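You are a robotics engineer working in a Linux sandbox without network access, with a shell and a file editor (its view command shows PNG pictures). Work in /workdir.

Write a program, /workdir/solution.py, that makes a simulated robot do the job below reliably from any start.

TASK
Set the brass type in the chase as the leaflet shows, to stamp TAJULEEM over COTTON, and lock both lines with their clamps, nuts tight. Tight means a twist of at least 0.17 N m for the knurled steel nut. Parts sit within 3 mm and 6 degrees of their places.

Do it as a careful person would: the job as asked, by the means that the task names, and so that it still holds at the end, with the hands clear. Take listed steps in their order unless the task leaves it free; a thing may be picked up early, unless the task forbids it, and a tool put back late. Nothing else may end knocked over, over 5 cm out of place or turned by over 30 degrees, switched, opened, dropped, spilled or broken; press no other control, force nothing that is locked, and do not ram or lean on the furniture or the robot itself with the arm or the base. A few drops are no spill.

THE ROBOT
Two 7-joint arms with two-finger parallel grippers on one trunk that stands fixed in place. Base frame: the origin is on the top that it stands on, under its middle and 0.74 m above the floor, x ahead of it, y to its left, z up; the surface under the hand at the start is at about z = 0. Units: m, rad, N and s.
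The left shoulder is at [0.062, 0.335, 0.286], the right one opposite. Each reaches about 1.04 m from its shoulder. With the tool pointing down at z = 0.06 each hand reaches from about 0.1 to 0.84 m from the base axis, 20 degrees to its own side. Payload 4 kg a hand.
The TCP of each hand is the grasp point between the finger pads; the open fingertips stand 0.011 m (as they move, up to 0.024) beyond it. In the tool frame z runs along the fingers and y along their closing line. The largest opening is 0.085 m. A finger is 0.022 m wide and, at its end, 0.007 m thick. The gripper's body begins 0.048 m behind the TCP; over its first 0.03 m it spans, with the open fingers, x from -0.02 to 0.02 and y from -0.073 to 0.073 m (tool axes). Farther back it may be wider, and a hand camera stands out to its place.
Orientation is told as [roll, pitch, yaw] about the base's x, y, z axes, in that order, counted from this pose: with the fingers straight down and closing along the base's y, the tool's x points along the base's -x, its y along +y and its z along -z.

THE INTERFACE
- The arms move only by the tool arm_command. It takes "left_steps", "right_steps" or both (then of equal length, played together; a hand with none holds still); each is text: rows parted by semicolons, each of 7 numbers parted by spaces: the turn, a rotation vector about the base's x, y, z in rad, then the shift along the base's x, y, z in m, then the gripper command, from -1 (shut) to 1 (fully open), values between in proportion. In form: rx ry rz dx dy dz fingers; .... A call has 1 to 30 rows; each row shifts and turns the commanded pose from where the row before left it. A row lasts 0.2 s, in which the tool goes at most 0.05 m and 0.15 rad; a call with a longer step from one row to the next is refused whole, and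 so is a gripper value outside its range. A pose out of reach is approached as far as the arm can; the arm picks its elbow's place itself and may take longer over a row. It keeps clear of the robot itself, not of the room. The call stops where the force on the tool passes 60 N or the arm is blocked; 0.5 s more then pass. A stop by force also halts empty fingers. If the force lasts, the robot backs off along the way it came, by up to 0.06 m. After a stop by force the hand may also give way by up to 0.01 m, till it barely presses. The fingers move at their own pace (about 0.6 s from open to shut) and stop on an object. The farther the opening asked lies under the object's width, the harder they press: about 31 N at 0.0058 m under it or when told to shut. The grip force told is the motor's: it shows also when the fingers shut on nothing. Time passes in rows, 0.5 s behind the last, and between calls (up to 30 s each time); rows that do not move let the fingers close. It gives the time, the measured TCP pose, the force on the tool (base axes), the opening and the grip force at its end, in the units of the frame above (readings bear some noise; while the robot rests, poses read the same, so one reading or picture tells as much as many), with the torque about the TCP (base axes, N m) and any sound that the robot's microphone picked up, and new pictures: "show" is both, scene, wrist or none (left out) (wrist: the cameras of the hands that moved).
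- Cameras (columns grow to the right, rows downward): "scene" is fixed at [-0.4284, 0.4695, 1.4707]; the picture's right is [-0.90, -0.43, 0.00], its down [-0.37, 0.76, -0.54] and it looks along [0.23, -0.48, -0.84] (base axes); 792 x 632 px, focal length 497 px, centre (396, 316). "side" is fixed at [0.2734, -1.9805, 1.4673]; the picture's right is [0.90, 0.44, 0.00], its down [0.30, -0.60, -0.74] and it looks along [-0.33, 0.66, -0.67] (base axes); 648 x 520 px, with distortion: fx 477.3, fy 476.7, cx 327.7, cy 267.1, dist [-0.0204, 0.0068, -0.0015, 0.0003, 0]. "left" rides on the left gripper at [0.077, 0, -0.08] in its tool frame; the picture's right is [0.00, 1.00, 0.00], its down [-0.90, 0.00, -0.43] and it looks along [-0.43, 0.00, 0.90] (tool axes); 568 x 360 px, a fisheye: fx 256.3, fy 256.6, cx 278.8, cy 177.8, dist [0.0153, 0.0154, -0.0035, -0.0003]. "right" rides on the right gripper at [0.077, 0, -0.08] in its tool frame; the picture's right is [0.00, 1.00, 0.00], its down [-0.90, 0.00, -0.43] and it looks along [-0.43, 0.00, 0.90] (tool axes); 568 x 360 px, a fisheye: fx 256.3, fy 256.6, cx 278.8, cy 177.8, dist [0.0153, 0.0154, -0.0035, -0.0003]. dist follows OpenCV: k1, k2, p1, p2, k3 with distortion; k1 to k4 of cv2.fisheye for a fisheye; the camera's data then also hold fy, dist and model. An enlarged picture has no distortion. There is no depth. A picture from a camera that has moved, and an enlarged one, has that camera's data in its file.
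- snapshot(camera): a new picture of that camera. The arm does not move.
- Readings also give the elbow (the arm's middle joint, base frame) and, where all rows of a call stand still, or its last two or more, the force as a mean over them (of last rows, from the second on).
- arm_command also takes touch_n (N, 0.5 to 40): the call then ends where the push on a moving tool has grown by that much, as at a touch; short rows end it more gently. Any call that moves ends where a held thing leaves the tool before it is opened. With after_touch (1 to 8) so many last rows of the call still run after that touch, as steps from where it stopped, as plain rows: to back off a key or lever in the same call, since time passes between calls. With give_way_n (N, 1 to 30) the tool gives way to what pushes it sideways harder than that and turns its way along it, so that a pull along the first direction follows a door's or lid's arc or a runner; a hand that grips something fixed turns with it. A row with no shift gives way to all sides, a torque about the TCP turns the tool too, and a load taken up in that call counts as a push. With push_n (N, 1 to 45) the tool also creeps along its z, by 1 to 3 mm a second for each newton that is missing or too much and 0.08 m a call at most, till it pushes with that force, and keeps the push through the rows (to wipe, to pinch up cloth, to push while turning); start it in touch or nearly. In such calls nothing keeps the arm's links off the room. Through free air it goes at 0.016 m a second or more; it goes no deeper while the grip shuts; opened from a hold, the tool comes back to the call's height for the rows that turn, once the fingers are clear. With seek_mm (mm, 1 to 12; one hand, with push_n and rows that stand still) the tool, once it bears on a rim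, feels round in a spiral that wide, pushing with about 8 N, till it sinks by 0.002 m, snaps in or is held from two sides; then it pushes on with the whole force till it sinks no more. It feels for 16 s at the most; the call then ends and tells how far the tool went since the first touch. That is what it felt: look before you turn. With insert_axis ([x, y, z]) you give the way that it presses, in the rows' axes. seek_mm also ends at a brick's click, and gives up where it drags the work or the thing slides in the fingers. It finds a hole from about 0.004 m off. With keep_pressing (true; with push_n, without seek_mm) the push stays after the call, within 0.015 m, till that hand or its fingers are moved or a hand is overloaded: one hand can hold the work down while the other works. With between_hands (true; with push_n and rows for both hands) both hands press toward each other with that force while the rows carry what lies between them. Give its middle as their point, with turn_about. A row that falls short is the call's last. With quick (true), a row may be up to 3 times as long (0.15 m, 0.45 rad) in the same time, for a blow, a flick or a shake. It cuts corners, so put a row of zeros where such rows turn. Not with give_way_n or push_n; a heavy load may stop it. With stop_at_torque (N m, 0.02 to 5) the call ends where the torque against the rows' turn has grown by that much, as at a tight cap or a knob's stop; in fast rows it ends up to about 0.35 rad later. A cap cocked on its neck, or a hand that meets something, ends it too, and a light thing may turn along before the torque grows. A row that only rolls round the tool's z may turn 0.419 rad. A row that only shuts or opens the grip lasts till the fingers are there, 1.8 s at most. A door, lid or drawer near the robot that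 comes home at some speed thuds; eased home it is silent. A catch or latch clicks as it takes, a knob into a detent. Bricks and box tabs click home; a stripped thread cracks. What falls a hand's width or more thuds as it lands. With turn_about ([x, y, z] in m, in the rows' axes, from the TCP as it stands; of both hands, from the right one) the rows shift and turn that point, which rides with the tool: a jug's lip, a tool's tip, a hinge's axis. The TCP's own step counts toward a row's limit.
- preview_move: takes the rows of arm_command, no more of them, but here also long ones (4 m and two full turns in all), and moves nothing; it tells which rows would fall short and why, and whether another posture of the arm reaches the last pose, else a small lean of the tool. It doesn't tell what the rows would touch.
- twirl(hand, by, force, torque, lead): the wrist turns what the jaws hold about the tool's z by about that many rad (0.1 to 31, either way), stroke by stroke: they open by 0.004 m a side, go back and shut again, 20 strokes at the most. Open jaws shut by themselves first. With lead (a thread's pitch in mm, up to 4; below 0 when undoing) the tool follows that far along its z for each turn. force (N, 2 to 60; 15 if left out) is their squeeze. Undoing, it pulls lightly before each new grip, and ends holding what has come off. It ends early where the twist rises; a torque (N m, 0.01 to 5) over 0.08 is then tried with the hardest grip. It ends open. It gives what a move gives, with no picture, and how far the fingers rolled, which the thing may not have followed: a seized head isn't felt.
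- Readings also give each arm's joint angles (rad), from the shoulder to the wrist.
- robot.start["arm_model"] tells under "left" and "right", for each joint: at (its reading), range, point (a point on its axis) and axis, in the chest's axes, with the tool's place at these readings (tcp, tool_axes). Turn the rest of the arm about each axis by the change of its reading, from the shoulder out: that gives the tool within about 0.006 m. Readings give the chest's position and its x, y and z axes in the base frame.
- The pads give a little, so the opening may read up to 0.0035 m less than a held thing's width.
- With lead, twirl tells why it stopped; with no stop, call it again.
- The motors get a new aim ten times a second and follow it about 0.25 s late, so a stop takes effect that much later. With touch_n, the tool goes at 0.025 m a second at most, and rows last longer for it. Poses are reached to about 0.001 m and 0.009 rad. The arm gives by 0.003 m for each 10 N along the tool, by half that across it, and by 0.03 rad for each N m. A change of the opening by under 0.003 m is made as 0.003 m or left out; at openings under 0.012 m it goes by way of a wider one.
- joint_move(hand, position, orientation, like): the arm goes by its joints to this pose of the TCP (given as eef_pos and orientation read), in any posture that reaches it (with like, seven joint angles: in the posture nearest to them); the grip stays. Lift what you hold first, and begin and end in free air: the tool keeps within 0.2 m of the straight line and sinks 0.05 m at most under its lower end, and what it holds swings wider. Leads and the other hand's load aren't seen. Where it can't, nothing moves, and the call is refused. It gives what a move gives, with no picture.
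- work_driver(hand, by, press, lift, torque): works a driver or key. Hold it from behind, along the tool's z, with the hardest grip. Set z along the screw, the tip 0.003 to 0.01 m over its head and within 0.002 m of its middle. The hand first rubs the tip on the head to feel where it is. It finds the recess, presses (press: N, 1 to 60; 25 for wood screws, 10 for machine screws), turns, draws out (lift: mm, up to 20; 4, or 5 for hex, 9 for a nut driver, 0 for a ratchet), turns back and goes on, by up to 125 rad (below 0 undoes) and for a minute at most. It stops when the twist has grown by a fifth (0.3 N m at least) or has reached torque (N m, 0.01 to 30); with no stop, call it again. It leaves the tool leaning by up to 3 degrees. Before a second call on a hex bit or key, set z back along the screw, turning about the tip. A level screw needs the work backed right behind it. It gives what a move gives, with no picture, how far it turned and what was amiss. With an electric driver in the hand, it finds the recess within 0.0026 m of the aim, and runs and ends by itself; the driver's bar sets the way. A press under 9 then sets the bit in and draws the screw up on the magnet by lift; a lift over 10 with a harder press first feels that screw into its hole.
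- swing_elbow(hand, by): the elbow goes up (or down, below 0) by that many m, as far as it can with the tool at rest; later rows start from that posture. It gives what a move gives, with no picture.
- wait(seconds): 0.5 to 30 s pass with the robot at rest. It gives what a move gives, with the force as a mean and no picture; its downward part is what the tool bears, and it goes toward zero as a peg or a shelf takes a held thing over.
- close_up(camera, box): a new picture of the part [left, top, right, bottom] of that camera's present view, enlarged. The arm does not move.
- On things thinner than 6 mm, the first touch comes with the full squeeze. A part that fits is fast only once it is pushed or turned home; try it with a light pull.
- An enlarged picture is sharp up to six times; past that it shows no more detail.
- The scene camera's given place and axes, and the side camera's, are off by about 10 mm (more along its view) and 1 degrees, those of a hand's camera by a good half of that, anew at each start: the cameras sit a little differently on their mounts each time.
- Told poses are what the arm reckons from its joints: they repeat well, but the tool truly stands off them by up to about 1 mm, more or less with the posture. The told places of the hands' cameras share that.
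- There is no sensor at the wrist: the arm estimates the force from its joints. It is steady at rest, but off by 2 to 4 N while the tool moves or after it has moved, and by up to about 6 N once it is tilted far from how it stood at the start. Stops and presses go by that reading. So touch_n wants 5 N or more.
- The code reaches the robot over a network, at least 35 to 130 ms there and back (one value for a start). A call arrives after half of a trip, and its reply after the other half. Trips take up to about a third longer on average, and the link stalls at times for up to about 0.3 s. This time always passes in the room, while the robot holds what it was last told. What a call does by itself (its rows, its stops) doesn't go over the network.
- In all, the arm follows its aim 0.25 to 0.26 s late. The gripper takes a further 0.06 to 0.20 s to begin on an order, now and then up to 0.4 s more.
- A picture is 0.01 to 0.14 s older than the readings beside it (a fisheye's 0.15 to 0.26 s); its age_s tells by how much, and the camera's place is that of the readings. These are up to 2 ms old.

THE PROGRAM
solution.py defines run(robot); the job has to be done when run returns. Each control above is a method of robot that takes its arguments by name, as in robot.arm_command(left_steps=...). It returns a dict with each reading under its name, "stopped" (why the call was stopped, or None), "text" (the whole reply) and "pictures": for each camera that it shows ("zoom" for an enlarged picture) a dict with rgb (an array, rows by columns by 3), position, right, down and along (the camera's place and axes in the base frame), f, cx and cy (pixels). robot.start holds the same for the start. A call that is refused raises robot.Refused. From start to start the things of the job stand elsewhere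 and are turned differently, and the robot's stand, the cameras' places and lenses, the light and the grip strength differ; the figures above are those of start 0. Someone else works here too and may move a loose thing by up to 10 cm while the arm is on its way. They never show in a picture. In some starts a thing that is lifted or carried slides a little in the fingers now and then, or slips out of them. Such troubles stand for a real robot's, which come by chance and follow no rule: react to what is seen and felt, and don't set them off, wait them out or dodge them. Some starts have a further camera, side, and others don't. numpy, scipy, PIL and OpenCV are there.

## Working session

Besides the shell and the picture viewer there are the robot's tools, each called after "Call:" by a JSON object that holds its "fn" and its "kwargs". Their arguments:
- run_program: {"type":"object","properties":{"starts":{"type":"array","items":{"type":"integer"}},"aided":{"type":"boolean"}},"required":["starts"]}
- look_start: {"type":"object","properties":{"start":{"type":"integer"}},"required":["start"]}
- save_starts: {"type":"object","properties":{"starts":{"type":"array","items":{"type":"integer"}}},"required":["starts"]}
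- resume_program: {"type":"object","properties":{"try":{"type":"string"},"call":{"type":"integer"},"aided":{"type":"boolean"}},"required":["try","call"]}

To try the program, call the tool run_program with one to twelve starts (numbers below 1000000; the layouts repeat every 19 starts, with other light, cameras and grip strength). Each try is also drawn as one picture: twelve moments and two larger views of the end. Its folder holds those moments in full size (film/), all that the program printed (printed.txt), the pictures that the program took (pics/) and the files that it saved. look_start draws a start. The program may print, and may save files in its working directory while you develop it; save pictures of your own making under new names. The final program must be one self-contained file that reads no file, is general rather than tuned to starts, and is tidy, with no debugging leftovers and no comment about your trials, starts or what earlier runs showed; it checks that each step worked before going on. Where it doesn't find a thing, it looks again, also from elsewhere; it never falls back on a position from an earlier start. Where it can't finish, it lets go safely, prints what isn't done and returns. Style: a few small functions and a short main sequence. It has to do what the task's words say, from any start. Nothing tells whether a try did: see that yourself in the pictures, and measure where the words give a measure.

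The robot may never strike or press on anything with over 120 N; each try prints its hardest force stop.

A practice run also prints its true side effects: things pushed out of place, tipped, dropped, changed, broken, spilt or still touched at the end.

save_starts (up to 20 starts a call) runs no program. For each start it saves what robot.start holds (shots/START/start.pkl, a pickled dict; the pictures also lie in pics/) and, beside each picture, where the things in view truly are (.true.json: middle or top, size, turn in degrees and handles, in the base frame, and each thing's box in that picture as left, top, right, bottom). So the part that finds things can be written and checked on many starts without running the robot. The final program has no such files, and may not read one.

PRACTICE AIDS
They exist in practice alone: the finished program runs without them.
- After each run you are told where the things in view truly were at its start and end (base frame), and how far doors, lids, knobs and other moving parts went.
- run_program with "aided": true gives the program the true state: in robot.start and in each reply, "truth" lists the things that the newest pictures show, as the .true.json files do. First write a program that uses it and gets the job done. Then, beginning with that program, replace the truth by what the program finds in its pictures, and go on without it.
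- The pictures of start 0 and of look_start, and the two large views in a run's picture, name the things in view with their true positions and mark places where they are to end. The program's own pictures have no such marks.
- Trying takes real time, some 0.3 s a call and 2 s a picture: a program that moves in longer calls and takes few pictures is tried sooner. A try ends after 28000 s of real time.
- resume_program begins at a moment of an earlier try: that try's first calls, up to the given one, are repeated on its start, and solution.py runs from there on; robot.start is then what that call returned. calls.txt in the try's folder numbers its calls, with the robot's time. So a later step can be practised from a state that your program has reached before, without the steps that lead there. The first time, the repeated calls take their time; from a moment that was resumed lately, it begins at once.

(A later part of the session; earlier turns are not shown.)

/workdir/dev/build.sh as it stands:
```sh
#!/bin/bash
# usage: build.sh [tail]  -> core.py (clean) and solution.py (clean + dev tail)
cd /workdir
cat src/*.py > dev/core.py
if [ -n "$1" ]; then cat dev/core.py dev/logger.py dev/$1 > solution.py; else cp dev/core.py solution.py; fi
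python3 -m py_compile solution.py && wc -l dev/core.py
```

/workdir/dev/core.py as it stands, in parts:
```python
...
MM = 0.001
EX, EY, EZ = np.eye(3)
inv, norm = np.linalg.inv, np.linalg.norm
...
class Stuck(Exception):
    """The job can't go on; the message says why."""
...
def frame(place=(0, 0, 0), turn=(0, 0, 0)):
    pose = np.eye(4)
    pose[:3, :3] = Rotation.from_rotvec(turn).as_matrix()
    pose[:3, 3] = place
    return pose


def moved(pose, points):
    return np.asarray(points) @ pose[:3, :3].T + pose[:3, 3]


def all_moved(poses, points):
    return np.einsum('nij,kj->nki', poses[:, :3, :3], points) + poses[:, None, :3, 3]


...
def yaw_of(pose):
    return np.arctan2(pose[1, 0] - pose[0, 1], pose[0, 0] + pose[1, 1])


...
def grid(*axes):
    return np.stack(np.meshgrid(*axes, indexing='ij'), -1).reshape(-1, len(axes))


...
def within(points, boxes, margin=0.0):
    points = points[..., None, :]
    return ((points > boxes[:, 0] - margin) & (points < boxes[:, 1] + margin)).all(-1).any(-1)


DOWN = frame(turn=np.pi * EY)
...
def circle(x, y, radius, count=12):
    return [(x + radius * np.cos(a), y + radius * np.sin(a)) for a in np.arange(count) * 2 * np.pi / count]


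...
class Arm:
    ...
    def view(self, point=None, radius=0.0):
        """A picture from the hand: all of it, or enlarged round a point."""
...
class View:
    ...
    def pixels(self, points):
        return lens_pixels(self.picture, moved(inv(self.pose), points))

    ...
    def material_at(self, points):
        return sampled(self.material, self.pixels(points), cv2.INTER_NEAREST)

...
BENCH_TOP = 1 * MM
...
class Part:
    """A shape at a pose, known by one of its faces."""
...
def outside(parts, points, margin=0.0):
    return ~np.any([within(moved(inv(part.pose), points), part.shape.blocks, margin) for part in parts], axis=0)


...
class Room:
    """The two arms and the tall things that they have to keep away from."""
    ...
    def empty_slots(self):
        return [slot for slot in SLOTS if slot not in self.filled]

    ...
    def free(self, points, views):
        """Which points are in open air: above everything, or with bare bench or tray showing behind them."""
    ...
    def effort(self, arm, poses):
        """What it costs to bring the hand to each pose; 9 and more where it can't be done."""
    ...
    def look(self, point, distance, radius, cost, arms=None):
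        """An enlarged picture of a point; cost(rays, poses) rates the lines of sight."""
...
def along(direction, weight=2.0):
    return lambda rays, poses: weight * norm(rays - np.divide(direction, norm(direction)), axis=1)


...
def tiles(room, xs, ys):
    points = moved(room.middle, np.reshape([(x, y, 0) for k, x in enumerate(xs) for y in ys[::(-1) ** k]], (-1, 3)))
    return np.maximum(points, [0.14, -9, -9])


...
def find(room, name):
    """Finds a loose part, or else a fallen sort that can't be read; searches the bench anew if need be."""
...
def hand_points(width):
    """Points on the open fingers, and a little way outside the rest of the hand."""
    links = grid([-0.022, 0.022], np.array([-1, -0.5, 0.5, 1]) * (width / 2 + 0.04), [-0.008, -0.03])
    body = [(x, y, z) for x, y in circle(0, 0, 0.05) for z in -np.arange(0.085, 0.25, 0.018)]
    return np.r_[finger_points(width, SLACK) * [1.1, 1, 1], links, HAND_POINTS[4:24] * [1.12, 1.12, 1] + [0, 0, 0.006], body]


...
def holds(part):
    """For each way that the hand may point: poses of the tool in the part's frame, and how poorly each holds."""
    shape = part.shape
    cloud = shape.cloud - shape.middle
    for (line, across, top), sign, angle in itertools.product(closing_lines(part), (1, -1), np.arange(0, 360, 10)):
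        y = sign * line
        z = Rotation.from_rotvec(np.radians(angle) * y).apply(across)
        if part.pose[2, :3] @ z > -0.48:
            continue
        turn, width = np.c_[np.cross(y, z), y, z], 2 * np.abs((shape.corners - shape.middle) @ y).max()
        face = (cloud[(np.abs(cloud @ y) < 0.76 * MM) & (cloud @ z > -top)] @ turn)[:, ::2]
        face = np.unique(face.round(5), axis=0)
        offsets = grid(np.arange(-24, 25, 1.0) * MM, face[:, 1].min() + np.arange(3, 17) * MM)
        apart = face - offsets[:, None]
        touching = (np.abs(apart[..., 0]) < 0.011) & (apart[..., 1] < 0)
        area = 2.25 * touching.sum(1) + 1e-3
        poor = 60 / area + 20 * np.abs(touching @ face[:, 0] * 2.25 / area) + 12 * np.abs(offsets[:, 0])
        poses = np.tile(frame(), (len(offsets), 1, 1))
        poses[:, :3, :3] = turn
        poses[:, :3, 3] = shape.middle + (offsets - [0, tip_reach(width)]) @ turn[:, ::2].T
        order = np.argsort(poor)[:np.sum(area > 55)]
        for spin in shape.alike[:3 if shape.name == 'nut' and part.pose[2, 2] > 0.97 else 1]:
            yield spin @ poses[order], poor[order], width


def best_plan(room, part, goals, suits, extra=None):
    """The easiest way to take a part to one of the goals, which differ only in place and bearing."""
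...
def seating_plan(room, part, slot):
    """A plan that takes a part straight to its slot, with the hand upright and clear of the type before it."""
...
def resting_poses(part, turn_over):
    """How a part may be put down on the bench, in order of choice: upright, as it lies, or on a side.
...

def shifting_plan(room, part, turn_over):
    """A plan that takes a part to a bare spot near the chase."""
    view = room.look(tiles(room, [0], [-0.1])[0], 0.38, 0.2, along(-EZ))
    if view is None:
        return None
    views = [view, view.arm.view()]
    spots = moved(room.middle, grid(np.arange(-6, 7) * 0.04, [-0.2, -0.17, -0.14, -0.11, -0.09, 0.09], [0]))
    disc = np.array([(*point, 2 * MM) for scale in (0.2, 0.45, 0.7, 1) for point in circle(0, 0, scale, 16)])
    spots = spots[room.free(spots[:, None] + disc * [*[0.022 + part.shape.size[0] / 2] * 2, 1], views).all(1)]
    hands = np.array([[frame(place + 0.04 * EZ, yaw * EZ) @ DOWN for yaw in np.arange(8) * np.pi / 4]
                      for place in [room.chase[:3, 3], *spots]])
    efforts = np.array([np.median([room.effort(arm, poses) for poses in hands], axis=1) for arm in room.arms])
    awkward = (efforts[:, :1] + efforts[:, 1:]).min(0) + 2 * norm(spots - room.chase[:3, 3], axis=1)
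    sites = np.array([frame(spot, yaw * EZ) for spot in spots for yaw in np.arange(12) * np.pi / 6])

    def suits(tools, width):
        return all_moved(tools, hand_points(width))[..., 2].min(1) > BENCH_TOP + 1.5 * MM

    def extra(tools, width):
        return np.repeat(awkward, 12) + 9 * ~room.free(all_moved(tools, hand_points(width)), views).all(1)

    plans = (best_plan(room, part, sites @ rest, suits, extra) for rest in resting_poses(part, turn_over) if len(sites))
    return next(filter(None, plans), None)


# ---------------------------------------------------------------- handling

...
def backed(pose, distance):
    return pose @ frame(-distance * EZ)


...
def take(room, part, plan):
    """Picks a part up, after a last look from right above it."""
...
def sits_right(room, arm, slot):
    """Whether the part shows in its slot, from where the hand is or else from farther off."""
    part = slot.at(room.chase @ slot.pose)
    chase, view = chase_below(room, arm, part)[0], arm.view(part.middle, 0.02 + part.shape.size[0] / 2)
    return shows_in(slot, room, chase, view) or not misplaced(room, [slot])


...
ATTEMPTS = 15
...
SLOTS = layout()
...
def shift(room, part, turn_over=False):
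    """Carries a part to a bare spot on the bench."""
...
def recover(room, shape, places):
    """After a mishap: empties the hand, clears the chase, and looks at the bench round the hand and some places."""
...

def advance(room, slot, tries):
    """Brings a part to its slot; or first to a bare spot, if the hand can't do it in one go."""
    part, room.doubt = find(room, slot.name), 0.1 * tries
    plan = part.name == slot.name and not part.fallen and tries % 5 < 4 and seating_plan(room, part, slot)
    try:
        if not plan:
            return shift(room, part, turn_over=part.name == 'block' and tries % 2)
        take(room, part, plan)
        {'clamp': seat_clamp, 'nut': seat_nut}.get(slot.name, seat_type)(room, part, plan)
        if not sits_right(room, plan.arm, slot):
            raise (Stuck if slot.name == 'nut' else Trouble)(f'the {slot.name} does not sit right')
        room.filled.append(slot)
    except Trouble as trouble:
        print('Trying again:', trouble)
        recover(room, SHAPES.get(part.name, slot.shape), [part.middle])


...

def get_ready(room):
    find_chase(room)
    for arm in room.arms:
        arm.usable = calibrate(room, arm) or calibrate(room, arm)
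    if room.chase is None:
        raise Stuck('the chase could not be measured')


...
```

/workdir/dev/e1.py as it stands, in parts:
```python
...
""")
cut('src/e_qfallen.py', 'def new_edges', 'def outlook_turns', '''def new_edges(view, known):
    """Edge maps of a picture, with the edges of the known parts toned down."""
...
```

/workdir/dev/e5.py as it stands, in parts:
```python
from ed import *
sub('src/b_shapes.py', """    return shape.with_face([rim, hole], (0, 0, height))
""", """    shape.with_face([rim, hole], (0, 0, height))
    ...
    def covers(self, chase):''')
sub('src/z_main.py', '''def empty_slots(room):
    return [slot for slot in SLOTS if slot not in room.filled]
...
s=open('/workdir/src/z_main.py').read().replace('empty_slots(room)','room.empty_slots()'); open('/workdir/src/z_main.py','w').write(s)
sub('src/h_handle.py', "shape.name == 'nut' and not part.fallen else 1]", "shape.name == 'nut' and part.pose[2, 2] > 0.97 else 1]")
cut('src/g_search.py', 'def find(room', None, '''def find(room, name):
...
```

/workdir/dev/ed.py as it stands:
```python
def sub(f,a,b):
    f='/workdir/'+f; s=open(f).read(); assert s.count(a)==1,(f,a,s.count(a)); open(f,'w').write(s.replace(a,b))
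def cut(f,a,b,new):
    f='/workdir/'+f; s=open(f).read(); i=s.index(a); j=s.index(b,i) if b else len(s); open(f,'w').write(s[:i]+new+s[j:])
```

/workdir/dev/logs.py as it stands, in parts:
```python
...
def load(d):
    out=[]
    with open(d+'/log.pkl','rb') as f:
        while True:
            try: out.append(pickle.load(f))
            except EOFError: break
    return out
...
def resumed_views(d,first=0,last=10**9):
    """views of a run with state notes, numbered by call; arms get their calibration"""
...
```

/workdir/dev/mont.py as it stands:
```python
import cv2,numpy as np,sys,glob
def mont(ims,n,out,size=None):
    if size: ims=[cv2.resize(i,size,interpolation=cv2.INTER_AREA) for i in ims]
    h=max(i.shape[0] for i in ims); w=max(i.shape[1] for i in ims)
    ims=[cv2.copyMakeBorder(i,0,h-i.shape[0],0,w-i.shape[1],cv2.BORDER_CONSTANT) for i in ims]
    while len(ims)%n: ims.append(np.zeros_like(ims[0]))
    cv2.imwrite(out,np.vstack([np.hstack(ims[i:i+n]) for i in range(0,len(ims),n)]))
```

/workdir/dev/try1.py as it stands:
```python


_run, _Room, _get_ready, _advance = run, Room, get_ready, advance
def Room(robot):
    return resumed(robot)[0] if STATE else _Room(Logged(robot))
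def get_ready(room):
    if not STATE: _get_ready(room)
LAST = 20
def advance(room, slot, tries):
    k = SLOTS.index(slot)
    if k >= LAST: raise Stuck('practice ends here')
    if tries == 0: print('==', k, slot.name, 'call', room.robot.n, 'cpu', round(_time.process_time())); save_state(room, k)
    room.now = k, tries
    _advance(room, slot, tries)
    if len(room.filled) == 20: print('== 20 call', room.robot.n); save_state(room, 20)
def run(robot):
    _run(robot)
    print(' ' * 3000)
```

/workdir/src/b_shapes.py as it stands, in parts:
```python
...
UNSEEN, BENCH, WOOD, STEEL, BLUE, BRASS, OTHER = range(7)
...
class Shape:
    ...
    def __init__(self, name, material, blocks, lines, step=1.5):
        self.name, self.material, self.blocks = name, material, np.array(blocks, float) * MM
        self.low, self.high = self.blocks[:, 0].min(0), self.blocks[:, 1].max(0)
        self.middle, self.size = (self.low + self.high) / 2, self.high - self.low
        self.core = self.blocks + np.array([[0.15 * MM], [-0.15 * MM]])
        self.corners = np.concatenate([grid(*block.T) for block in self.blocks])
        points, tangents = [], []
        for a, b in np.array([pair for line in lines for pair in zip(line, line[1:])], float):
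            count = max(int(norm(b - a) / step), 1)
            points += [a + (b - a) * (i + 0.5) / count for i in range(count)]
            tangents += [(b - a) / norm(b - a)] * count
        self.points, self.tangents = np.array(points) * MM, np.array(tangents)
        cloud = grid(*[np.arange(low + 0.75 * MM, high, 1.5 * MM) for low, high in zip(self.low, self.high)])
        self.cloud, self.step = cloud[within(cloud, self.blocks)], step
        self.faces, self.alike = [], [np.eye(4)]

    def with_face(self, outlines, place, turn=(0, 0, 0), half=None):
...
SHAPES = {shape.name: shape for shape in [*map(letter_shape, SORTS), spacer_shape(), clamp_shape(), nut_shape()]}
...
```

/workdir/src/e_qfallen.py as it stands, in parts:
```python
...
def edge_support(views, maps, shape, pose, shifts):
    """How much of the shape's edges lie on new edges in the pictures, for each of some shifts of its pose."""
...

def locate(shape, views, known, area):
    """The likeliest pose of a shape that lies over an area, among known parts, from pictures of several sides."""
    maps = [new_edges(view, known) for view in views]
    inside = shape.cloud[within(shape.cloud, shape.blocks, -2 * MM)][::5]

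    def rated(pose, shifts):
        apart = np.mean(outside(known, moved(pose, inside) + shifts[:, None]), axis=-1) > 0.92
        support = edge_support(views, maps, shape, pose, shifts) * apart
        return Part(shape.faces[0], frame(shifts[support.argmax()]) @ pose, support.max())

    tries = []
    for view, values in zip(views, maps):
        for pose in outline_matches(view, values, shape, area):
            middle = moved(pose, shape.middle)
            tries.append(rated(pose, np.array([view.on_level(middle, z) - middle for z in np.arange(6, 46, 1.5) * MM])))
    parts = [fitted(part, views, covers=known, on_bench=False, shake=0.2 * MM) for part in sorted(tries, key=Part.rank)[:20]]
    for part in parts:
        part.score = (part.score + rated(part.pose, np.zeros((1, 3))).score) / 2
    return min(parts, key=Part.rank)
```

```bash
cd /workdir/dev; cat logs.py; python3 - <<'E'
from ed import *
sub('src/e_qfallen.py','''        apart = np.mean(outside(known, moved(pose, inside) + shifts[:, None]), axis=-1) > 0.92
        support = edge_support(views, maps, shape, pose, shifts) * apart
''','''        support = edge_support(views, maps, shape, pose, shifts) * has_room(shape, views, known, pose, shifts)
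''')
sub('src/e_qfallen.py','''    inside = shape.cloud[within(shape.cloud, shape.blocks, -2 * MM)][::5]

    def rated''','''
    def rated''')
sub('src/e_qfallen.py','''def locate(''','''def has_room(shape, views, known, pose, shifts):
    """For each shift of a pose: whether the shape is clear of the known parts and no bench shows through it."""
    points = moved(pose, shape.inside) + shifts[:, None]
    apart = np.mean(outside(known, points) & (points[..., 2] > 0), axis=-1) > 0.92
    return apart & np.all([np.mean(view.material_at(points) == BENCH, axis=-1) < 0.7 for view in views], axis=0)


def locate(''')
sub('src/b_shapes.py','''        self.faces, self.alike = [], [np.eye(4)]
''','''        self.inside = self.cloud[within(self.cloud, self.blocks, -2 * MM)][::5]
        self.faces, self.alike = [], [np.eye(4)]
''')
E
./build.sh try1.py; cd ..; cat > dev/t32.py <<'E'
# share of bench colour inside located parts
import sys,time; sys.path.insert(0,'/workdir/dev')
from logs import *
for run in sys.argv[1:]:
    d='runs/'+run; L=load(d); k=0; jobs=[]
    for n,_,r in L:
        if n=='note' and r[0]=='state': k=r[2]
        if n=='note' and r[0]=='fallen': jobs.append((k,r))
    for i,(k,(_,n,name,size,pose,score)) in enumerate(jobs):
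        room,V=resumed_views(d,n-40,n+1)
        vs=list(V.values())[-9:]
        shape=SHAPES.get(name,SHAPES['E'])
        pts=moved(pose,shape.inside)
        print(run,i,name,round(score,2),(moved(inv(room.chase),moved(pose,shape.middle))/MM).round(),'below',np.mean(pts[:,2]<0).round(2),np.round([np.mean(v.material_at(pts)==BENCH) for v in vs],2),flush=True)
E
timeout 550 python3 dev/t32.py 032_start7 030_start0
```

```text
import pickle,cv2,types,numpy as np,sys,glob,os
sys.path.insert(0,'/workdir/dev')
from mont import mont
import core
from core import *
def load(d):
    out=[]
    with open(d+'/log.pkl','rb') as f:
        while True:
            try: out.append(pickle.load(f))
            except EOFError: break
    return out
def dec(p): return {**p,'rgb':cv2.imdecode(p['rgb'],-1)} if p['rgb'].ndim<3 else p
def replay(d):
    """returns arms, list of (tag, view), notes"""
    L=load(d); s=L[0][2]; s['pictures']={c:dec(p) for c,p in s['pictures'].items()}
    rb=types.SimpleNamespace(start=s); arms={h:Arm(rb,h) for h in('left','right')}
    views=[['start',View(arms[h],s['pictures'][h])] for h in arms]; notes=[]
    for n,(name,kw,r) in enumerate(L[1:]):
        if name=='note':
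            notes.append(r)
            if isinstance(r[0],str) and views[-1][0] is None: views[-1][0]=r[0]; views[-1][1].note=r
        elif isinstance(r,dict):
            if 'left_eef_pos' in r:
                for a in arms.values(): a.read(r)
            if name in('close_up','snapshot') and kw['camera'] in arms:
                v=View(arms[kw['camera']],dec(list(r['pictures'].values())[0])); v.truth=r.get('truth'); views.append([None,v])
    return arms,views,notes
def bgr(v): return v.picture['rgb'][:,:,::-1].copy()
def resumed_views(d,first=0,last=10**9):
    """views of a run with state notes, numbered by call; arms get their calibration"""
    L=load(d); st=[r for n,k,r in L if n=='note' and r[0]=='state'][0]; s=st[3]['start']
    s['pictures']={c:{**p,'rgb':np.zeros(p['rgb'],np.uint8)} for c,p in s['pictures'].items()}
    room=Room(types.SimpleNamespace(start=s)); room.middle,room.leaflet,room.chase=st[3]['room']
    arms={a.name:a for a in room.arms}
    for a,v in zip(room.arms,st[3]['arms']): a.__dict__.update(v)
    n=st[1]-[i for i,x in enumerate(x for x in L[1:] if x[0]!='note' or x[2] is st) if x[2] is st][0]; V={}
    for name,kw,r in L[1:]:
        if name=='note': continue
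        n+=1
        if not isinstance(r,dict): continue
        if 'left_eef_pos' in r:
            for a in arms.values(): a.read(r)
        if name in('close_up','snapshot') and first<=n<=last: V[n]=View(arms[kw['camera']],dec(list(r['pictures'].values())[0])); V[n].truth=r.get('truth')
    return room,V
def sheet(V,cols=4,size=(320,320),out='/workdir/m1.png'):
    ims=[]
    for n,v in V.items():
        im=cv2.resize(bgr(v) if hasattr(v,'picture') else v,size,interpolation=cv2.INTER_AREA); cv2.putText(im,str(n),(4,18),0,.6,(0,255,255),2); ims.append(im)
    mont(ims,cols,out)
def overlay(v,shape,pose,im=None,col=(0,0,255)):
    im=bgr(v) if im is None else im
    for p in v.pixels(moved(pose,shape.points[showing(v,pose,shape)])): cv2.circle(im,tuple(np.int32(np.round(p))),2,col,-1)
    return im
1698 dev/core.py
032_start7 0 T 0.27 [  2. -47.  23.] below 0.0 [0.15 0.12 0.22 0.16 0.07 0.09 0.05 0.06 0.04]
032_start7 1 E 0.25 [-41. -48.  45.] below 0.0 [0.02 0.01 0.34 0.31 0.   0.   0.   0.   0.  ]
032_start7 2 nut 0.35 [ 60. -56.   3.] below 0.17 [1. 1. 1. 1. 1. 1. 1. 1. 1.]
032_start7 3 nut 0.36 [ 55. -56.   3.] below 0.17 [1. 1. 1. 1. 1. 1. 1. 1. 1.]
032_start7 4 nut 0.32 [-39. -57.  15.] below 0.0 [1. 1. 1. 1. 1. 1. 1. 1. 1.]
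032_start7 5 nut 0.3 [-16. -57.  14.] below 0.0 [1. 1. 1. 1. 1. 1. 1. 1. 1.]
032_start7 6 nut 0.32 [-12. -56.   4.] below 0.13 [1. 1. 1. 1. 1. 1. 1. 1. 1.]
032_start7 7 nut 0.28 [-52. -56.  13.] below 0.0 [1. 1. 1. 1. 1. 1. 1. 1. 1.]
032_start7 8 nut 0.36 [ 49. -57.   6.] below 0.04 [1. 1. 1. 1. 1. 1. 1. 1. 1.]
032_start7 9 nut 0.36 [ 50. -57.  13.] below 0.0 [1. 1. 1. 1. 1. 1. 1. 1. 1.]
032_start7 10 nut 0.31 [-34. -57.  12.] below 0.0 [1. 1. 1. 1. 1. 1. 1. 1. 1.]
032_start7 11 nut 0.36 [ 45. -57.   3.] below 0.18 [1. 1. 1. 1. 1. 1. 1. 1. 1.]
032_start7 12 nut 0.4 [ 50. -57.   3.] below 0.17 [1. 1. 1. 1. 1. 1. 1. 1. 1.]
032_start7 13 nut 0.36 [ 77. -56.   4.] below 0.12 [1. 1. 1. 1. 1. 1. 1. 1. 1.]
032_start7 14 nut 0.33 [ 54. -56.   3.] below 0.18 [1. 1. 1. 1. 1. 1. 1. 1. 1.]
032_start7 15 nut 0.31 [-49. -57.   9.] below 0.0 [1. 1. 1. 1. 1. 1. 1. 1. 1.]
032_start7 16 nut 0.32 [-40. -57.   6.] below 0.03 [1. 1. 1. 1. 1. 1. 1. 1. 1.]
032_start7 17 nut 0.31 [-52. -57.  11.] below 0.0 [1. 1. 1. 1. 1. 1. 1. 1. 1.]
032_start7 18 nut 0.36 [ 72. -56.   4.] below 0.14 [1. 1. 1. 1. 1. 1. 1. 1. 1.]
032_start7 19 nut 0.39 [ 49. -56.   3.] below 0.18 [1. 1. 1. 1. 1. 1. 1. 1. 1.]
032_start7 20 nut 0.38 [ 46. -57.   5.] below 0.08 [1. 1. 1. 1. 1. 1. 1. 1. 1.]
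032_start7 21 nut 0.39 [ 45. -57.   3.] below 0.15 [1. 1. 1. 1. 1. 1. 1. 1. 1.]
032_start7 22 nut 0.32 [-37. -57.   4.] below 0.12 [1. 1. 1. 1. 1. 1. 1. 1. 1.]
032_start7 23 nut 0.3 [ 20. -57.  11.] below 0.0 [1. 1. 1. 1. 1. 1. 1. 1. 1.]
030_start0 0 N 0.85 [-14. -27.  23.] below 0.0 [0. 0. 0. 0. 0. 0. 0. 0. 0.]
030_start0 1 spacer 0.69 [-41. -30.  19.] below 0.0 [0.   0.   0.   0.13 0.   0.4  0.   0.28 0.  ]
030_start0 2 clamp 0.7 [-59.  18.  28.] below 0.0 [0. 0. 0. 0. 0. 0. 0. 0. 0.]
030_start0 3 clamp 0.8 [-60.  18.  28.] below 0.0 [0. 0. 0. 0. 0. 0. 0. 0. 0.]
030_start0 4 clamp 0.79 [-60.  18.  28.] below 0.0 [0. 0. 0. 0. 0. 0. 0. 0. 0.]
030_start0 5 clamp 0.79 [-55.  -8.  28.] below 0.0 [0. 0. 0. 0. 0. 0. 0. 0. 0.]
030_start0 6 nut 0.52 [-58.  61.  11.] below 0.0 [0.23 0.36 0.   0.08 0.12 0.19 0.09 0.18 0.13]
030_start0 7 nut 0.52 [-51.  61.  11.] below 0.0 [0.28 0.35 0.   0.06 0.06 0.19 0.1  0.15 0.1 ]
030_start0 8 nut 0.33 [-43. -57.   4.] below 0.08 [1. 1. 1. 1. 1. 1. 1. 1. 1.]
030_start0 9 nut 0.34 [ 50. -85.  16.] below 0.0 [0.55 0.01 0.06 0.17 0.51 0.59 0.01 0.03 0.03]
030_start0 10 nut 0.33 [132.  18.   8.] below 0.0 [0.88 1.   1.   1.   0.96 0.96 0.97 1.   1.  ]
```

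```bash
cd /workdir; awk '/^== 7 /,/^== 10 /' runs/032_start7/printed.txt | grep -v '^  [fs]' | head -70; awk '/^== 11 /,/^== 12 /' runs/032_start7/printed.txt | grep -v '^  [fs]'; python3 - <<'E'
import sys; sys.path.insert(0,'dev')
from logs import *
L=load('runs/032_start7'); st=[r for n,k,r in L if n=='note' and r[0]=='state'][0]
for p in st[3]['room']: print(p[:3,3].round(3), np.degrees(yaw_of(p)).round())
E
```

```text
== 7 M call 450 cpu 96
examined M [0.143 0.38  0.015] 0.95 -> ('M', np.float64(0.88))
shift False [0.448 0.364 0.001]
take right 5.08 seen 0.92 [-0.   0.6 -0.2]
gripped 20.9 20.8 [-0.0003  0.0007 -0.0004]
examined M [0.448 0.364 0.012] 1.0 -> ('M', np.float64(0.9))
shift False [0.448 0.204 0.001]
take left 2.77 seen 0.91 [ 0.2 -0.1  0.3]
gripped 19.6 19.3 [ 0.      0.0002 -0.0007]
examined M [0.448 0.204 0.012] 1.0 -> ('M', np.float64(0.9))
shift False [0.448 0.564 0.001]
take left 1.85 seen 0.9 [-0.4  0.6  0.3]
gripped 19.6 19.3 [ 0.0001  0.0005 -0.0002]
examined M [0.448 0.564 0.012] 1.0 -> ('M', np.float64(0.89))
take left 1.06 seen 0.91 [0.4 0.6 0.2]
gripped 20.9 20.8 [-0.0004 -0.0001  0.0006]
aim 0.85 [0.1 0.3 0.9] [ 0.  -0.5 -0. ] chase 0.65 [ 0.3 -0.   0. ] [ 0.03 -0.04  0.03]
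sits M 0.86 [-0.8  0.2  0.6] [-0.3 -0.2 -0.2]
== 8 spacer call 548 cpu 118
examined spacer [0.255 0.392 0.014] 0.93 -> ('spacer', np.float64(0.87))
shift False [0.448 0.364 0.001]
take left 3.06 seen 0.85 [ 0.  -0.  -0.3]
gripped 11.2 11.2 [ 0.0003  0.0005 -0.0001]
examined spacer [0.448 0.364 0.01 ] 1.0 -> ('spacer', np.float64(0.86))
take left 1.96 seen 0.87 [ 0.  -0.1 -0.6]
gripped 20.9 20.8 [ 0.0002 -0.0006 -0.0003]
aim 0.66 [-0.   0.8 -0.4] [-0.   0.5 -0. ] chase 0.6 [-0.4  0.5 -0.4] [ 0.01  0.03 -0.02]
sits spacer 0.72 [-0.3  0.   0. ] [ 0.2  0.2 -0.1]
== 9 C call 596 cpu 130
examined block [0.55  0.207 0.014] 0.74 -> None
examined block [ 0.246 -0.092  0.014] 0.74 -> None
examined block [0.421 0.606 0.014] 0.73 -> ('C', np.float64(0.76))
shift False [0.209 0.599 0.008]
take left 1.91 seen 0.77 [0.  0.  0.2]
gripped 20.9 20.8 [-0.0007  0.0003 -0.    ]
examined C [0.218 0.604 0.008] 1.0 -> ('C', np.float64(0.79))
shift False [0.153 0.613 0.008]
take left 2.43 seen 0.75 [ 0.1  0.  -0.5]
gripped 23.2 21.8 [ 0.0003 -0.0004 -0.0003]
examined C [0.158 0.604 0.008] 1.0 -> ('C', np.float64(0.82))
shift False [0.439 0.609 0.008]
take left 1.96 seen 0.74 [ 0.3 -0.1 -0.1]
gripped 20.9 20.8 [-0.0001 -0.0002 -0.0002]
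examined C [0.448 0.604 0.008] 1.0 -> ('C', np.float64(0.7))
shift False [0.156 0.607 0.003]
take left 4.84 seen 0.7 [-0.2 -0.2 -1.2]
gripped 20.9 20.8 [ 0.0003 -0.0001  0.0004]
examined C [0.158 0.604 0.014] 1.0 -> ('C', np.float64(0.87))
shift False [0.448 0.404 0.001]
take left 2.17 seen 0.83 [0.3 0.1 0.5]
gripped 14.8 14.6 [ 0.0001  0.0002 -0.0002]
examined C [0.448 0.404 0.012] 1.0 -> ('C', np.float64(0.86))
take left 1.65 seen 0.84 [ 0.1 -0.3  0.1]
gripped 20.9 20.8 [-0.0007 -0.0006  0.0002]
aim 0.8 [0.8 0.3 0.1] [-0.   0.2 -0. ] chase 0.5 [-0.1  0.2  0.7] [-0.02  0.02  0.01]
sits C 0.81 [-0.4  0.2  0.6] [ 0.1  0.5 -0.4]
== 10 O call 766 cpu 165
== 11 T call 794 cpu 167
examined T [0.17  0.16  0.015] 0.93 -> ('T', np.float64(0.88))
shift False [0.448 0.204 0.001]
take right 2.5 seen 0.9 [ 0.3  0.8 -0.2]
gripped 14.0 13.8 [ 0.0002  0.0003 -0.0002]
examined T [0.448 0.204 0.012] 1.0 -> ('T', np.float64(0.88))
shift False [0.448 0.604 0.001]
take left 1.89 seen 0.87 [-0.6 -1.2  0.3]
gripped 14.0 13.8 [0.0003 0.0006 0.0003]
examined T [0.448 0.604 0.012] 1.0 -> ('T', np.float64(0.9))
take left 1.48 seen 0.9 [0.2 0.4 0.1]
gripped 20.9 20.8 [-0.0002 -0.0004 -0.0004]
aim 0.75 [ 0.2  0.  -0.6] [-0.   0.3 -0. ] chase 0.61 [-0.4  0.1 -0.3] [-0.    0.05 -0.05]
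sits T 0.84 [0.1 0.3 0.6] [-0.2  0.1 -0.1]
== 12 T call 870 cpu 182
[0.358 0.364 0.001] -90.0
[0.507 0.339 0.021] -92.0
[0.355 0.38  0.001] -90.0
```

```bash
cd /workdir/dev; cp core.py core_old.py; grep -n "has_room\|0.7 for view" ../src/*.py; python3 - <<'E'
from ed import *
sub('src/e_qfallen.py','axis=-1) < 0.7 for view in views]','axis=-1) < 0.8 for view in views]')
sub('src/h_handle.py','''        order = np.argsort(poor)[:np.sum(area > 55)]
''','''        firm = area > 55
        if shape.name == 'nut' and abs(y[2]) < 0.7:    # the pads meet a round rim only in its middle
            firm &= (np.abs(offsets[:, 0]) < 6 * MM) & (offsets[:, 1] > (2 - 3.5 * abs(z[2])) * MM)
        order = np.flatnonzero(firm)[np.argsort(poor[firm])]
''')
cut('src/h_handle.py','def shifting_plan(','# ---------------------------------------------------------------- handling','''def next_effort(room, sites, rest):
    """What it will cost to stand a part up from each site or, if it stands, to take it to the chase."""
    lean = rest[:3, 2] * [1, 1, 0]
    lies = norm(lean) > 0.7
    fingers, closing = -EZ - lies * lean, rest[:3, int(abs(rest[2, 1]) < 0.7)]
    turn = Rotation.align_vectors([fingers, closing], [EZ, EY], [100, 1])[0].as_rotvec()
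    hands, over_chase = sites @ backed(frame(0.015 * EZ, turn), 0.015), room.chase @ frame([0.04 * EZ][0])[None] @ DOWN
    costs = [room.effort(arm, hands @ flip) + (0 if lies else room.effort(arm, over_chase @ flip))
             for arm in room.arms for flip in (frame(), frame(turn=np.pi * EZ))]
    return np.minimum(np.min(costs, axis=0), 3) + 2 * norm((sites - room.chase)[:, :3, 3], axis=1)


def shifting_plan(room, part, turn_over):
    """A plan that takes a part to a bare spot near the chase."""
    view = room.look(tiles(room, [0], [-0.1])[0], 0.38, 0.2, along(-EZ))
    if view is None:
        return None
    views = [view, view.arm.view()]
    spots = moved(room.middle, grid(np.arange(-6, 7) * 0.04, [-0.2, -0.17, -0.14, -0.11, -0.09, 0.09], [0]))
    disc = np.array([(*point, 2 * MM) for scale in (0.2, 0.45, 0.7, 1) for point in circle(0, 0, scale, 16)])
    spots = spots[room.free(spots[:, None] + disc * [*[0.022 + part.shape.size[0] / 2] * 2, 1], views).all(1)]
    sites = np.array([frame(spot, yaw * EZ) for spot in spots for yaw in np.arange(12) * np.pi / 6])

    def suits(tools, width):
        return all_moved(tools, hand_points(width))[..., 2].min(1) > BENCH_TOP + 1.5 * MM

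    def extra(awkward, tools, width):
        return awkward + 9 * ~room.free(all_moved(tools, hand_points(width)), views).all(1)

    plans = (best_plan(room, part, sites @ rest, suits, functools.partial(extra, next_effort(room, sites, rest)))
             for rest in resting_poses(part, turn_over) if len(sites))
    return next(filter(None, plans), None)


''')
sub('src/h_handle.py','frame([0.04 * EZ][0])[None]','frame(0.04 * EZ)[None]')
cut('src/z_main.py','def advance(','def get_ready','''def advance(room, slot, tries, afresh):
    """Brings a part to its slot; or first to a bare spot, if the hand can't do it in one go or is to begin afresh."""
    part, room.doubt = find(room, slot.name), 0.1 * tries
    plan = part.name == slot.name and not part.fallen and not afresh and seating_plan(room, part, slot)
    try:
        if not plan:
            return shift(room, part, turn_over=part.name == 'block' and tries % 2)
        take(room, part, plan)
        {'clamp': seat_clamp, 'nut': seat_nut}.get(slot.name, seat_type)(room, part, plan)
        if not sits_right(room, plan.arm, slot):
            raise (Stuck if slot.name == 'nut' else Trouble)(f'the {slot.name} does not sit right')
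        room.filled.append(slot)
    except Trouble as trouble:
        print('Trying again:', trouble)
        recover(room, SHAPES.get(part.name, slot.shape), [part.middle])
        raise


def fill_chase(room):
    tries, failures = collections.Counter(), 0
    while room.empty_slots():
        slot = room.empty_slots()[0]
        if tries[slot] == ATTEMPTS:
            raise Stuck(f'the {slot.name} could not be set')
        try:
            advance(room, slot, tries[slot], afresh=failures % 4 == 3)
            failures = 0
        except Trouble:
            failures += 1
        tries[slot] += 1


''')
sub('dev/try1.py','def advance(room, slot, tries):','def advance(room, slot, tries, afresh):')
sub('dev/try1.py','    _advance(room, slot, tries)','    _advance(room, slot, tries, afresh)')
E
grep -n "advance" drops.py; ./build.sh try1.py; cd ..; cat > dev/t33.py <<'E'
# synthetic: how many shifts until a seating plan exists
import sys,time,importlib,types,pickle; sys.path.insert(0,'/workdir/dev')
import numpy as np
from logs import load
C=importlib.import_module(sys.argv[1])
def first_state(d):
    with open(d+'/log.pkl','rb') as f:
        while True:
            n,k,r=pickle.load(f)
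            if n=='note' and r[0]=='state': return r
C.sampled=lambda image,pixels,mode=0: np.full(pixels.shape[:-1],2)
tot=[]
for run in ['026_start0','026_start1','026_start3','026_start4','032_start5','032_start6','032_start7','032_start8','032_start9']:
    st=first_state('runs/'+run); s=st[3]['start']
    s['pictures']={c:{**p,'rgb':np.zeros(p['rgb'],np.uint8)} for c,p in s['pictures'].items()}
    room=C.Room(types.SimpleNamespace(start=s)); room.middle,room.leaflet,room.chase=st[3]['room']
    for a in room.arms: a.parked=True
    fake=types.SimpleNamespace(lowness=None,pixels=lambda p:p[...,:2]); fake.arm=types.SimpleNamespace(view=lambda:fake)
    room.look=lambda *a,**k: fake
    rng=np.random.default_rng(1); out=[]
    for trial in range(int(sys.argv[2])):
        slot=C.SLOTS[rng.choice([0,1,2,3,4,5,7,9])]; shape=slot.shape
        while True:
            p=C.moved(room.middle,[rng.uniform(-.4,.4),rng.uniform(-.25,.05),0])
            if p[0]>0.14 and C.norm(p-room.chase[:3,3])>0.14 and min(C.norm((p-a.shoulder)[:2]) for a in room.arms)>0.1: break
        rot=[C.frame(),C.frame(turn=np.pi/2*C.EX),C.frame(turn=np.pi/2*C.EY)][trial%3]
        def rest(pose):
            part=C.Part(shape.faces[0],pose,1,[fake]); up=pose[2,:3]; ax=np.eye(3)[np.abs(up).argmax()]*np.sign(up[np.abs(up).argmax()])
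            R=C.Rotation.align_vectors([C.EZ],[pose[:3,:3]@ax])[0].as_rotvec(); q=C.frame(turn=R)@pose
            q[:3,3]+=part.middle-C.moved(q,shape.middle); q[2,3]-=C.moved(q,shape.corners)[:,2].min()-0.001
            return C.Part(shape.faces[0],q,1,[fake])
        part=rest(C.frame(p,rng.uniform(0,6.28)*C.EZ)@rot)
        for n in range(8):
            room.doubt=0.1*n
            if C.seating_plan(room,part,slot): break
            plan=C.shifting_plan(room,part,False)
            if not plan: n=9; break
            part=rest(plan.goal)
        out.append(n)
    print(run,out,flush=True); tot+=out
print(np.mean(tot),np.bincount(tot))
E
(timeout 560 python3 dev/t33.py core_old 6 > /tmp/old.txt 2>&1 &); timeout 560 python3 dev/t33.py core 6; cat /tmp/old.txt
```

```text
../src/e_qfallen.py:88:def has_room(shape, views, known, pose, shifts):
../src/e_qfallen.py:92:    return apart & np.all([np.mean(view.material_at(points) == BENCH, axis=-1) < 0.7 for view in views], axis=0)
../src/e_qfallen.py:100:        support = edge_support(views, maps, shape, pose, shifts) * has_room(shape, views, known, pose, shifts)
3:_run, _Room, _get_ready, _advance = run, Room, get_ready, advance
9:def advance(room, slot, tries):
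14:    _advance(room, slot, tries)
1714 dev/core.py
026_start0 [0, 1, 1, 0, 1, 1]
026_start1 [0, 2, 1, 0, 1, 1]
026_start3 [1, 1, 1, 0, 1, 2]
026_start4 [0, 1, 1, 0, 1, 1]
032_start5 [1, 1, 1, 0, 1, 1]
032_start6 [0, 1, 1, 0, 1, 1]
032_start7 [0, 2, 1, 1, 1, 1]
032_start8 [1, 1, 1, 0, 1, 2]
026_start0 [0, 1, 1, 0, 1, 1]
026_start1 [0, 2, 1, 0, 1, 1]
026_start3 [1, 1, 1, 0, 1, 2]
026_start4 [0, 1, 1, 0, 1, 1]
032_start5 [1, 1, 1, 0, 1, 1]
032_start6 [0, 1, 1, 0, 1, 1]
032_start7 [0, 2, 1, 1, 1, 2]
032_start8 [1, 1, 1, 0, 1, 2]
```

```bash
cd /workdir/dev; sed -i 's/def advance(room, slot, tries):/def advance(room, slot, tries, afresh):/; s/_advance(room, slot, tries)/_advance(room, slot, tries, afresh)/' drops.py; ./build.sh try1.py; df -h /workdir | tail -1; du -sh ../runs
```

```text
1714 dev/core.py
/dev/vda        252G  5.5G   76G   7% /
4.0G	../runs
```

Call:
{"fn": "run_program", "kwargs": {"starts": [1,3,4,7]}}

```text
start 1: the program ran to its end; ended at 1400 s after 1027 calls; force stops 0; side effects: none; picture: runs/033_start1/film.png
truly, at the start (base frame, m): brass t letter middle [0.263, -0.104, 0.012], turned -68.0 degrees; brass a letter middle [0.733, -0.13, 0.012], turned -79.0 degrees; brass j letter middle [0.192, 0.074, 0.012], turned 24.0 degrees; brass u letter middle [0.643, -0.029, 0.02], turned -76.0 degrees; brass l letter middle [0.388, -0.139, 0.012], turned 62.0 degrees; brass e letter middle [0.515, -0.116, 0.012], turned 152.0 degrees; brass e letter middle [0.535, -0.272, 0.012], turned 68.0 degrees; brass m letter middle [0.095, -0.101, 0.012], turned -169.0 degrees; blue wedge clamp middle [0.173, 0.181, 0.01], turned 109.0 degrees; blank spacer middle [0.275, -0.205, 0.01], turned 127.0 degrees; brass c letter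 middle [0.046, -0.137, 0.012], turned 147.0 degrees; brass o letter middle [0.438, -0.115, 0.012], turned 144.0 degrees; brass t letter middle [0.161, -0.097, 0.011], turned 6.0 degrees; brass t letter middle [0.249, 0.081, 0.012], turned -10.0 degrees; brass o letter middle [0.131, -0.189, 0.012], turned -163.0 degrees; brass n letter middle [0.669, 0.074, 0.012], turned 91.0 degrees
truly, at the end (base frame, m): brass t letter middle [0.45, 0.032, 0.02], turned 0.0 degrees; brass a letter middle [0.435, 0.032, 0.02], turned 0.0 degrees; brass j letter middle [0.421, 0.032, 0.02], turned 0.0 degrees; brass u letter middle [0.407, 0.032, 0.02], turned 0.0 degrees; brass l letter middle [0.393, 0.032, 0.02], turned 0.0 degrees; brass e letter middle [0.367, 0.032, 0.02], turned 0.0 degrees; brass e letter middle [0.38, 0.032, 0.02], turned 0.0 degrees; brass m letter middle [0.351, 0.032, 0.02], turned 0.0 degrees; blue wedge clamp middle [0.312, -0.019, 0.018], turned -1.0 degrees; blank spacer middle [0.451, -0.021, 0.018], turned 180.0 degrees; brass c letter middle [0.438, -0.02, 0.02], turned 0.0 degrees; brass o letter middle [0.377, -0.02, 0.02], turned 180.0 degrees; brass t letter middle [0.392, -0.02, 0.02], turned 0.0 degrees; brass t letter middle [0.406, -0.02, 0.02], turned 0.0 degrees; brass o letter middle [0.422, -0.021, 0.02], turned 0.0 degrees; brass n letter middle [0.36, -0.02, 0.02], turned 0.0 degrees

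start 3: the program ran to its end; ended at 1665 s after 1153 calls; force stops 0; side effects: none; picture: runs/033_start3/film.png
truly, at the start (base frame, m): brass t letter middle [0.257, -0.143, 0.012], turned -104.0 degrees; brass a letter middle [0.313, -0.288, 0.02], turned -105.0 degrees; brass j letter middle [0.447, 0.068, 0.012], turned -71.0 degrees; brass u letter middle [0.44, -0.148, 0.012], turned -36.0 degrees; brass l letter middle [0.234, 0.05, 0.012], turned -148.0 degrees; brass e letter middle [0.161, -0.314, 0.012], turned 116.0 degrees; brass e letter middle [0.411, -0.327, 0.007], turned -34.0 degrees; brass m letter middle [0.476, -0.002, 0.012], turned -180.0 degrees; blue wedge clamp middle [0.197, -0.238, 0.01], turned -21.0 degrees; blank spacer middle [0.252, 0.003, 0.01], turned 16.0 degrees; brass c letter middle [0.24, -0.091, 0.012], turned -171.0 degrees; brass o letter middle [0.093, -0.432, 0.012], turned 117.0 degrees; brass t letter middle [0.255, 0.145, 0.007], turned -32.0 degrees; brass t letter middle [0.306, -0.498, 0.012], turned 33.0 degrees; brass o letter middle [0.438, 0.164, 0.012], turned 128.0 degrees; brass n letter middle [0.422, -0.542, 0.012], turned -64.0 degrees
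truly, at the end (base frame, m): brass t letter middle [0.381, -0.201, 0.02], turned -90.0 degrees; brass a letter middle [0.382, -0.185, 0.02], turned -90.0 degrees; brass j letter middle [0.382, -0.171, 0.02], turned -90.0 degrees; brass u letter middle [0.381, -0.158, 0.02], turned -90.0 degrees; brass l letter middle [0.382, -0.144, 0.02], turned -90.0 degrees; brass e letter middle [0.382, -0.131, 0.02], turned -90.0 degrees; brass e letter middle [0.382, -0.118, 0.02], turned -90.0 degrees; brass m letter middle [0.382, -0.102, 0.02], turned -90.0 degrees; blue wedge clamp middle [0.33, -0.063, 0.018], turned -91.0 degrees; blank spacer middle [0.329, -0.202, 0.018], turned -90.0 degrees; brass c letter middle [0.33, -0.189, 0.02], turned -90.0 degrees; brass o letter middle [0.329, -0.127, 0.02], turned -90.0 degrees; brass t letter middle [0.33, -0.143, 0.02], turned -90.0 degrees; brass t letter middle [0.33, -0.157, 0.02], turned -90.0 degrees; brass o letter middle [0.33, -0.173, 0.02], turned 90.0 degrees; brass n letter middle [0.33, -0.111, 0.02], turned -90.0 degrees

start 4: the program ran to its end; ended at 2305 s after 1535 calls; force stops 0; side effects: none; picture: runs/033_start4/film.png
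truly, at the start (base frame, m): brass t letter middle [0.253, -0.091, 0.007], turned 108.0 degrees; brass a letter middle [0.161, 0.062, 0.012], turned -15.0 degrees; brass j letter middle [0.301, 0.357, 0.02], turned -168.0 degrees; brass u letter middle [0.218, 0.071, 0.012], turned -31.0 degrees; brass l letter middle [0.228, 0.134, 0.012], turned -167.0 degrees; brass e letter middle [0.174, -0.187, 0.012], turned 102.0 degrees; brass e letter middle [0.214, -0.231, 0.012], turned -18.0 degrees; brass m letter middle [0.206, 0.382, 0.012], turned -144.0 degrees; blue wedge clamp middle [0.45, 0.173, 0.01], turned 145.0 degrees; blank spacer middle [0.345, 0.297, 0.018], turned -1.0 degrees; brass c letter middle [0.426, 0.299, 0.011], turned -82.0 degrees; brass o letter middle [0.378, -0.304, 0.012], turned -36.0 degrees; brass t letter middle [0.463, 0.242, 0.012], turned -77.0 degrees; brass t letter middle [0.439, -0.04, 0.012], turned 23.0 degrees; brass o letter middle [0.447, 0.106, 0.012], turned -71.0 degrees; brass n letter middle [0.203, 0.024, 0.012], turned -66.0 degrees
truly, at the end (base frame, m): brass a letter middle [0.381, 0.017, 0.02], turned -90.0 degrees; brass u letter middle [0.381, 0.045, 0.02], turned -90.0 degrees; brass l letter middle [0.381, 0.059, 0.02], turned -90.0 degrees; brass e letter middle [0.381, 0.072, 0.02], turned -90.0 degrees; brass e letter middle [0.382, 0.085, 0.02], turned -90.0 degrees; brass m letter middle [0.382, 0.101, 0.02], turned -90.0 degrees; blue wedge clamp middle [0.382, 0.139, 0.018], turned -91.0 degrees; blank spacer middle [0.33, 0.106, 0.018], turned 90.0 degrees; brass c letter middle [0.329, 0.014, 0.02], turned -90.0 degrees; brass o letter middle [0.329, 0.03, 0.02], turned -90.0 degrees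; brass t letter middle [0.33, 0.046, 0.02], turned -90.0 degrees; brass o letter middle [0.33, 0.075, 0.02], turned -90.0 degrees; brass n letter middle [0.33, 0.092, 0.02], turned 90.0 degrees; blank spacer middle [0.329, 0.001, 0.018], turned 90.0 degrees; blue wedge clamp middle [0.33, 0.14, 0.018], turned -90.0 degrees; knurled steel nut middle [0.382, 0.156, 0.024], turned -146.0 degrees

start 7: the program ran to its end; ended at 1890 s after 1269 calls; force stops 0; side effects: none; picture: runs/033_start7/film.png
truly, at the start (base frame, m): brass t letter middle [0.364, 0.164, 0.02], turned 140.0 degrees; brass a letter middle [0.437, 0.452, 0.012], turned -17.0 degrees; brass j letter middle [0.245, 0.514, 0.012], turned -2.0 degrees; brass u letter middle [0.539, 0.05, 0.012], turned -69.0 degrees; brass l letter middle [0.152, 0.691, 0.012], turned -10.0 degrees; brass e letter middle [0.401, 0.011, 0.007], turned 129.0 degrees; brass e letter middle [0.456, 0.256, 0.012], turned 118.0 degrees; brass m letter middle [0.142, 0.38, 0.012], turned 143.0 degrees; blue wedge clamp middle [0.19, 0.528, 0.01], turned 83.0 degrees; blank spacer middle [0.254, 0.347, 0.01], turned -28.0 degrees; brass c letter middle [0.422, 0.608, 0.007], turned 132.0 degrees; brass o letter middle [0.322, -0.038, 0.012], turned -129.0 degrees; brass t letter middle [0.179, 0.601, 0.012], turned 119.0 degrees; brass t letter middle [0.234, 0.199, 0.012], turned 5.0 degrees; brass o letter middle [0.437, 0.499, 0.012], turned -98.0 degrees; brass n letter middle [0.237, 0.035, 0.012], turned -7.0 degrees
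truly, at the end (base frame, m): brass t letter middle [0.33, 0.359, 0.02], turned -90.0 degrees; brass a letter middle [0.381, 0.316, 0.02], turned -90.0 degrees; brass j letter middle [0.381, 0.33, 0.02], turned -90.0 degrees; brass u letter middle [0.382, 0.344, 0.02], turned -90.0 degrees; brass l letter middle [0.382, 0.358, 0.02], turned -90.0 degrees; brass e letter middle [0.382, 0.384, 0.02], turned -90.0 degrees; brass e letter middle [0.382, 0.37, 0.02], turned -90.0 degrees; brass m letter middle [0.382, 0.4, 0.02], turned -91.0 degrees; blue wedge clamp middle [0.382, 0.439, 0.018], turned -91.0 degrees; blank spacer middle [0.329, 0.3, 0.018], turned 90.0 degrees; brass c letter middle [0.33, 0.313, 0.02], turned -90.0 degrees; brass o letter middle [0.33, 0.329, 0.02], turned -90.0 degrees; brass t letter middle [0.381, 0.301, 0.02], turned -90.0 degrees; brass t letter middle [0.33, 0.345, 0.02], turned -90.0 degrees; brass o letter middle [0.33, 0.374, 0.02], turned -90.0 degrees; brass n letter middle [0.33, 0.391, 0.02], turned 90.0 degrees
```

```bash
cd /workdir; python3 dev/story.py 033_start1 033_start3 033_start4 033_start7
```

```text
## 033_start1 lcal0.516 rcal0.626 
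0T@27: T R1.1 
1A@73: A R1.2 
2J@102: J R1.1 
3U@128: U R0.8 
4L@156: L R0.9 
5E@184: E R0.7 
6E@212: E R0.9 
7M@241: M L1.6 
8spacer@273: spacer L1.1 
9C@302: C L0.9 
10O@331: O L0.8 
11T@360: T shift L1.3 T L0.8 
12T@412: block>T shift L2.1 T L0.8 
13O@468: O L0.5 
14N@496: N L1.1 
15spacer@524: spacer L1.1 
16clamp@552: clamp L1.8 
17clamp@583: clamp R1.6 
18nut@618: nut R0.4 
19nut@813: nut R0.7 
20call@: Both lines are locked.
## 033_start3 lcal0.598 rcal0.528 
0T@27: T L0.9 
1A@75: A L0.7 
2J@103: J L0.9 
3U@134: U L0.8 
4L@163: L L0.9 
5E@191: E shift L1.4 E L0.9 
6E@241: block>T block>E shift R3.8 E R1.0 
7M@311: M R0.9 
8spacer@341: spacer R1.5 
9C@369: C R1.3 
10O@402: O R0.8 
11T@430: T R1.3 
12T@460: T shift R2.0 T shift R1.9 T shift R3.4 T R1.0 
13O@585: O shift R2.8 O R1.1 
14N@637: N R1.2 
15spacer@665: spacer R1.8 
16clamp@696: clamp R1.5 
17clamp@728: clamp L1.4 
18nut@763: nut L0.6 
19nut@953: nut L0.5 
20call@: Both lines are locked.
## 033_start4 lcal0.564 rcal0.571 
0T@29: T L1.1 !fingers are empty; loc0.45 [0.66 @125,4,10] shift L3.1 loc0.35 T L1.1 
1A@134: A L1.2 
2J@163: J shift L1.7 J L1.1 
3U@214: U L1.0 
4L@242: L R1.4 
5E@271: E L0.8 
6E@301: E L0.8 
7M@333: M shift R1.4 M R0.5 
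8spacer@384: spacer shift L3.4 spacer L1.3 
9C@436: block>C shift L3.1 C L0.9 
10O@490: O L1.1 
11T@518: T L1.0 
12T@546: block>0 block>0 block>T shift L1.7 T shift L1.9 T shift L1.8 T shift R3.4 !fingers are empty; loc0.34 block>T shift R3.2 T R1.1 
13O@756: O R0.8 
14N@784: N R0.6 !fingers are empty; loc0.31 block>N shift R1.6 N shift R3.1 N R0.6 
15spacer@909: spacer>0 spacer>0 spacer>0 spacer L1.8 
16clamp@981: clamp L1.6 
17clamp@1013: clamp R2.2 
18nut@1049: nut R0.9 
19nut@1245: nut R0.6 !fingers are empty; loc0.29 nut R0.6 !nut could not be made out over chase; loc0.29 nut R0.6 
20call@: Both lines are locked.
## 033_start7 lcal0.467 rcal0.55 
0T@29: T L1.3 
1A@75: A L1.0 
2J@104: J shift L2.0 J L1.1 
3U@155: U L0.8 
4L@184: L L1.0 
5E@212: E shift L1.7 E L0.9 
6E@263: block>0 block>E shift R2.9 E shift L3.9 E L1.3 
7M@354: M shift L3.6 M L0.9 
8spacer@406: spacer R2.5 
9C@437: block>0 block>0 block>O block>C shift L4.1 C L1.4 
10O@511: O L1.5 
11T@538: T shift R2.6 T L2.2 
12T@592: T L1.2 
13O@620: O L1.1 
14N@647: N L1.1 
15spacer@674: spacer shift L2.9 spacer L1.6 
16clamp@727: clamp shift L3.1 clamp L1.6 
17clamp@782: clamp L1.8 
18nut@814: nut shift L3.7 nut L0.5 
19nut@1025: nut shift L3.1 nut L1.0 
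20call@: Both lines are locked.
```

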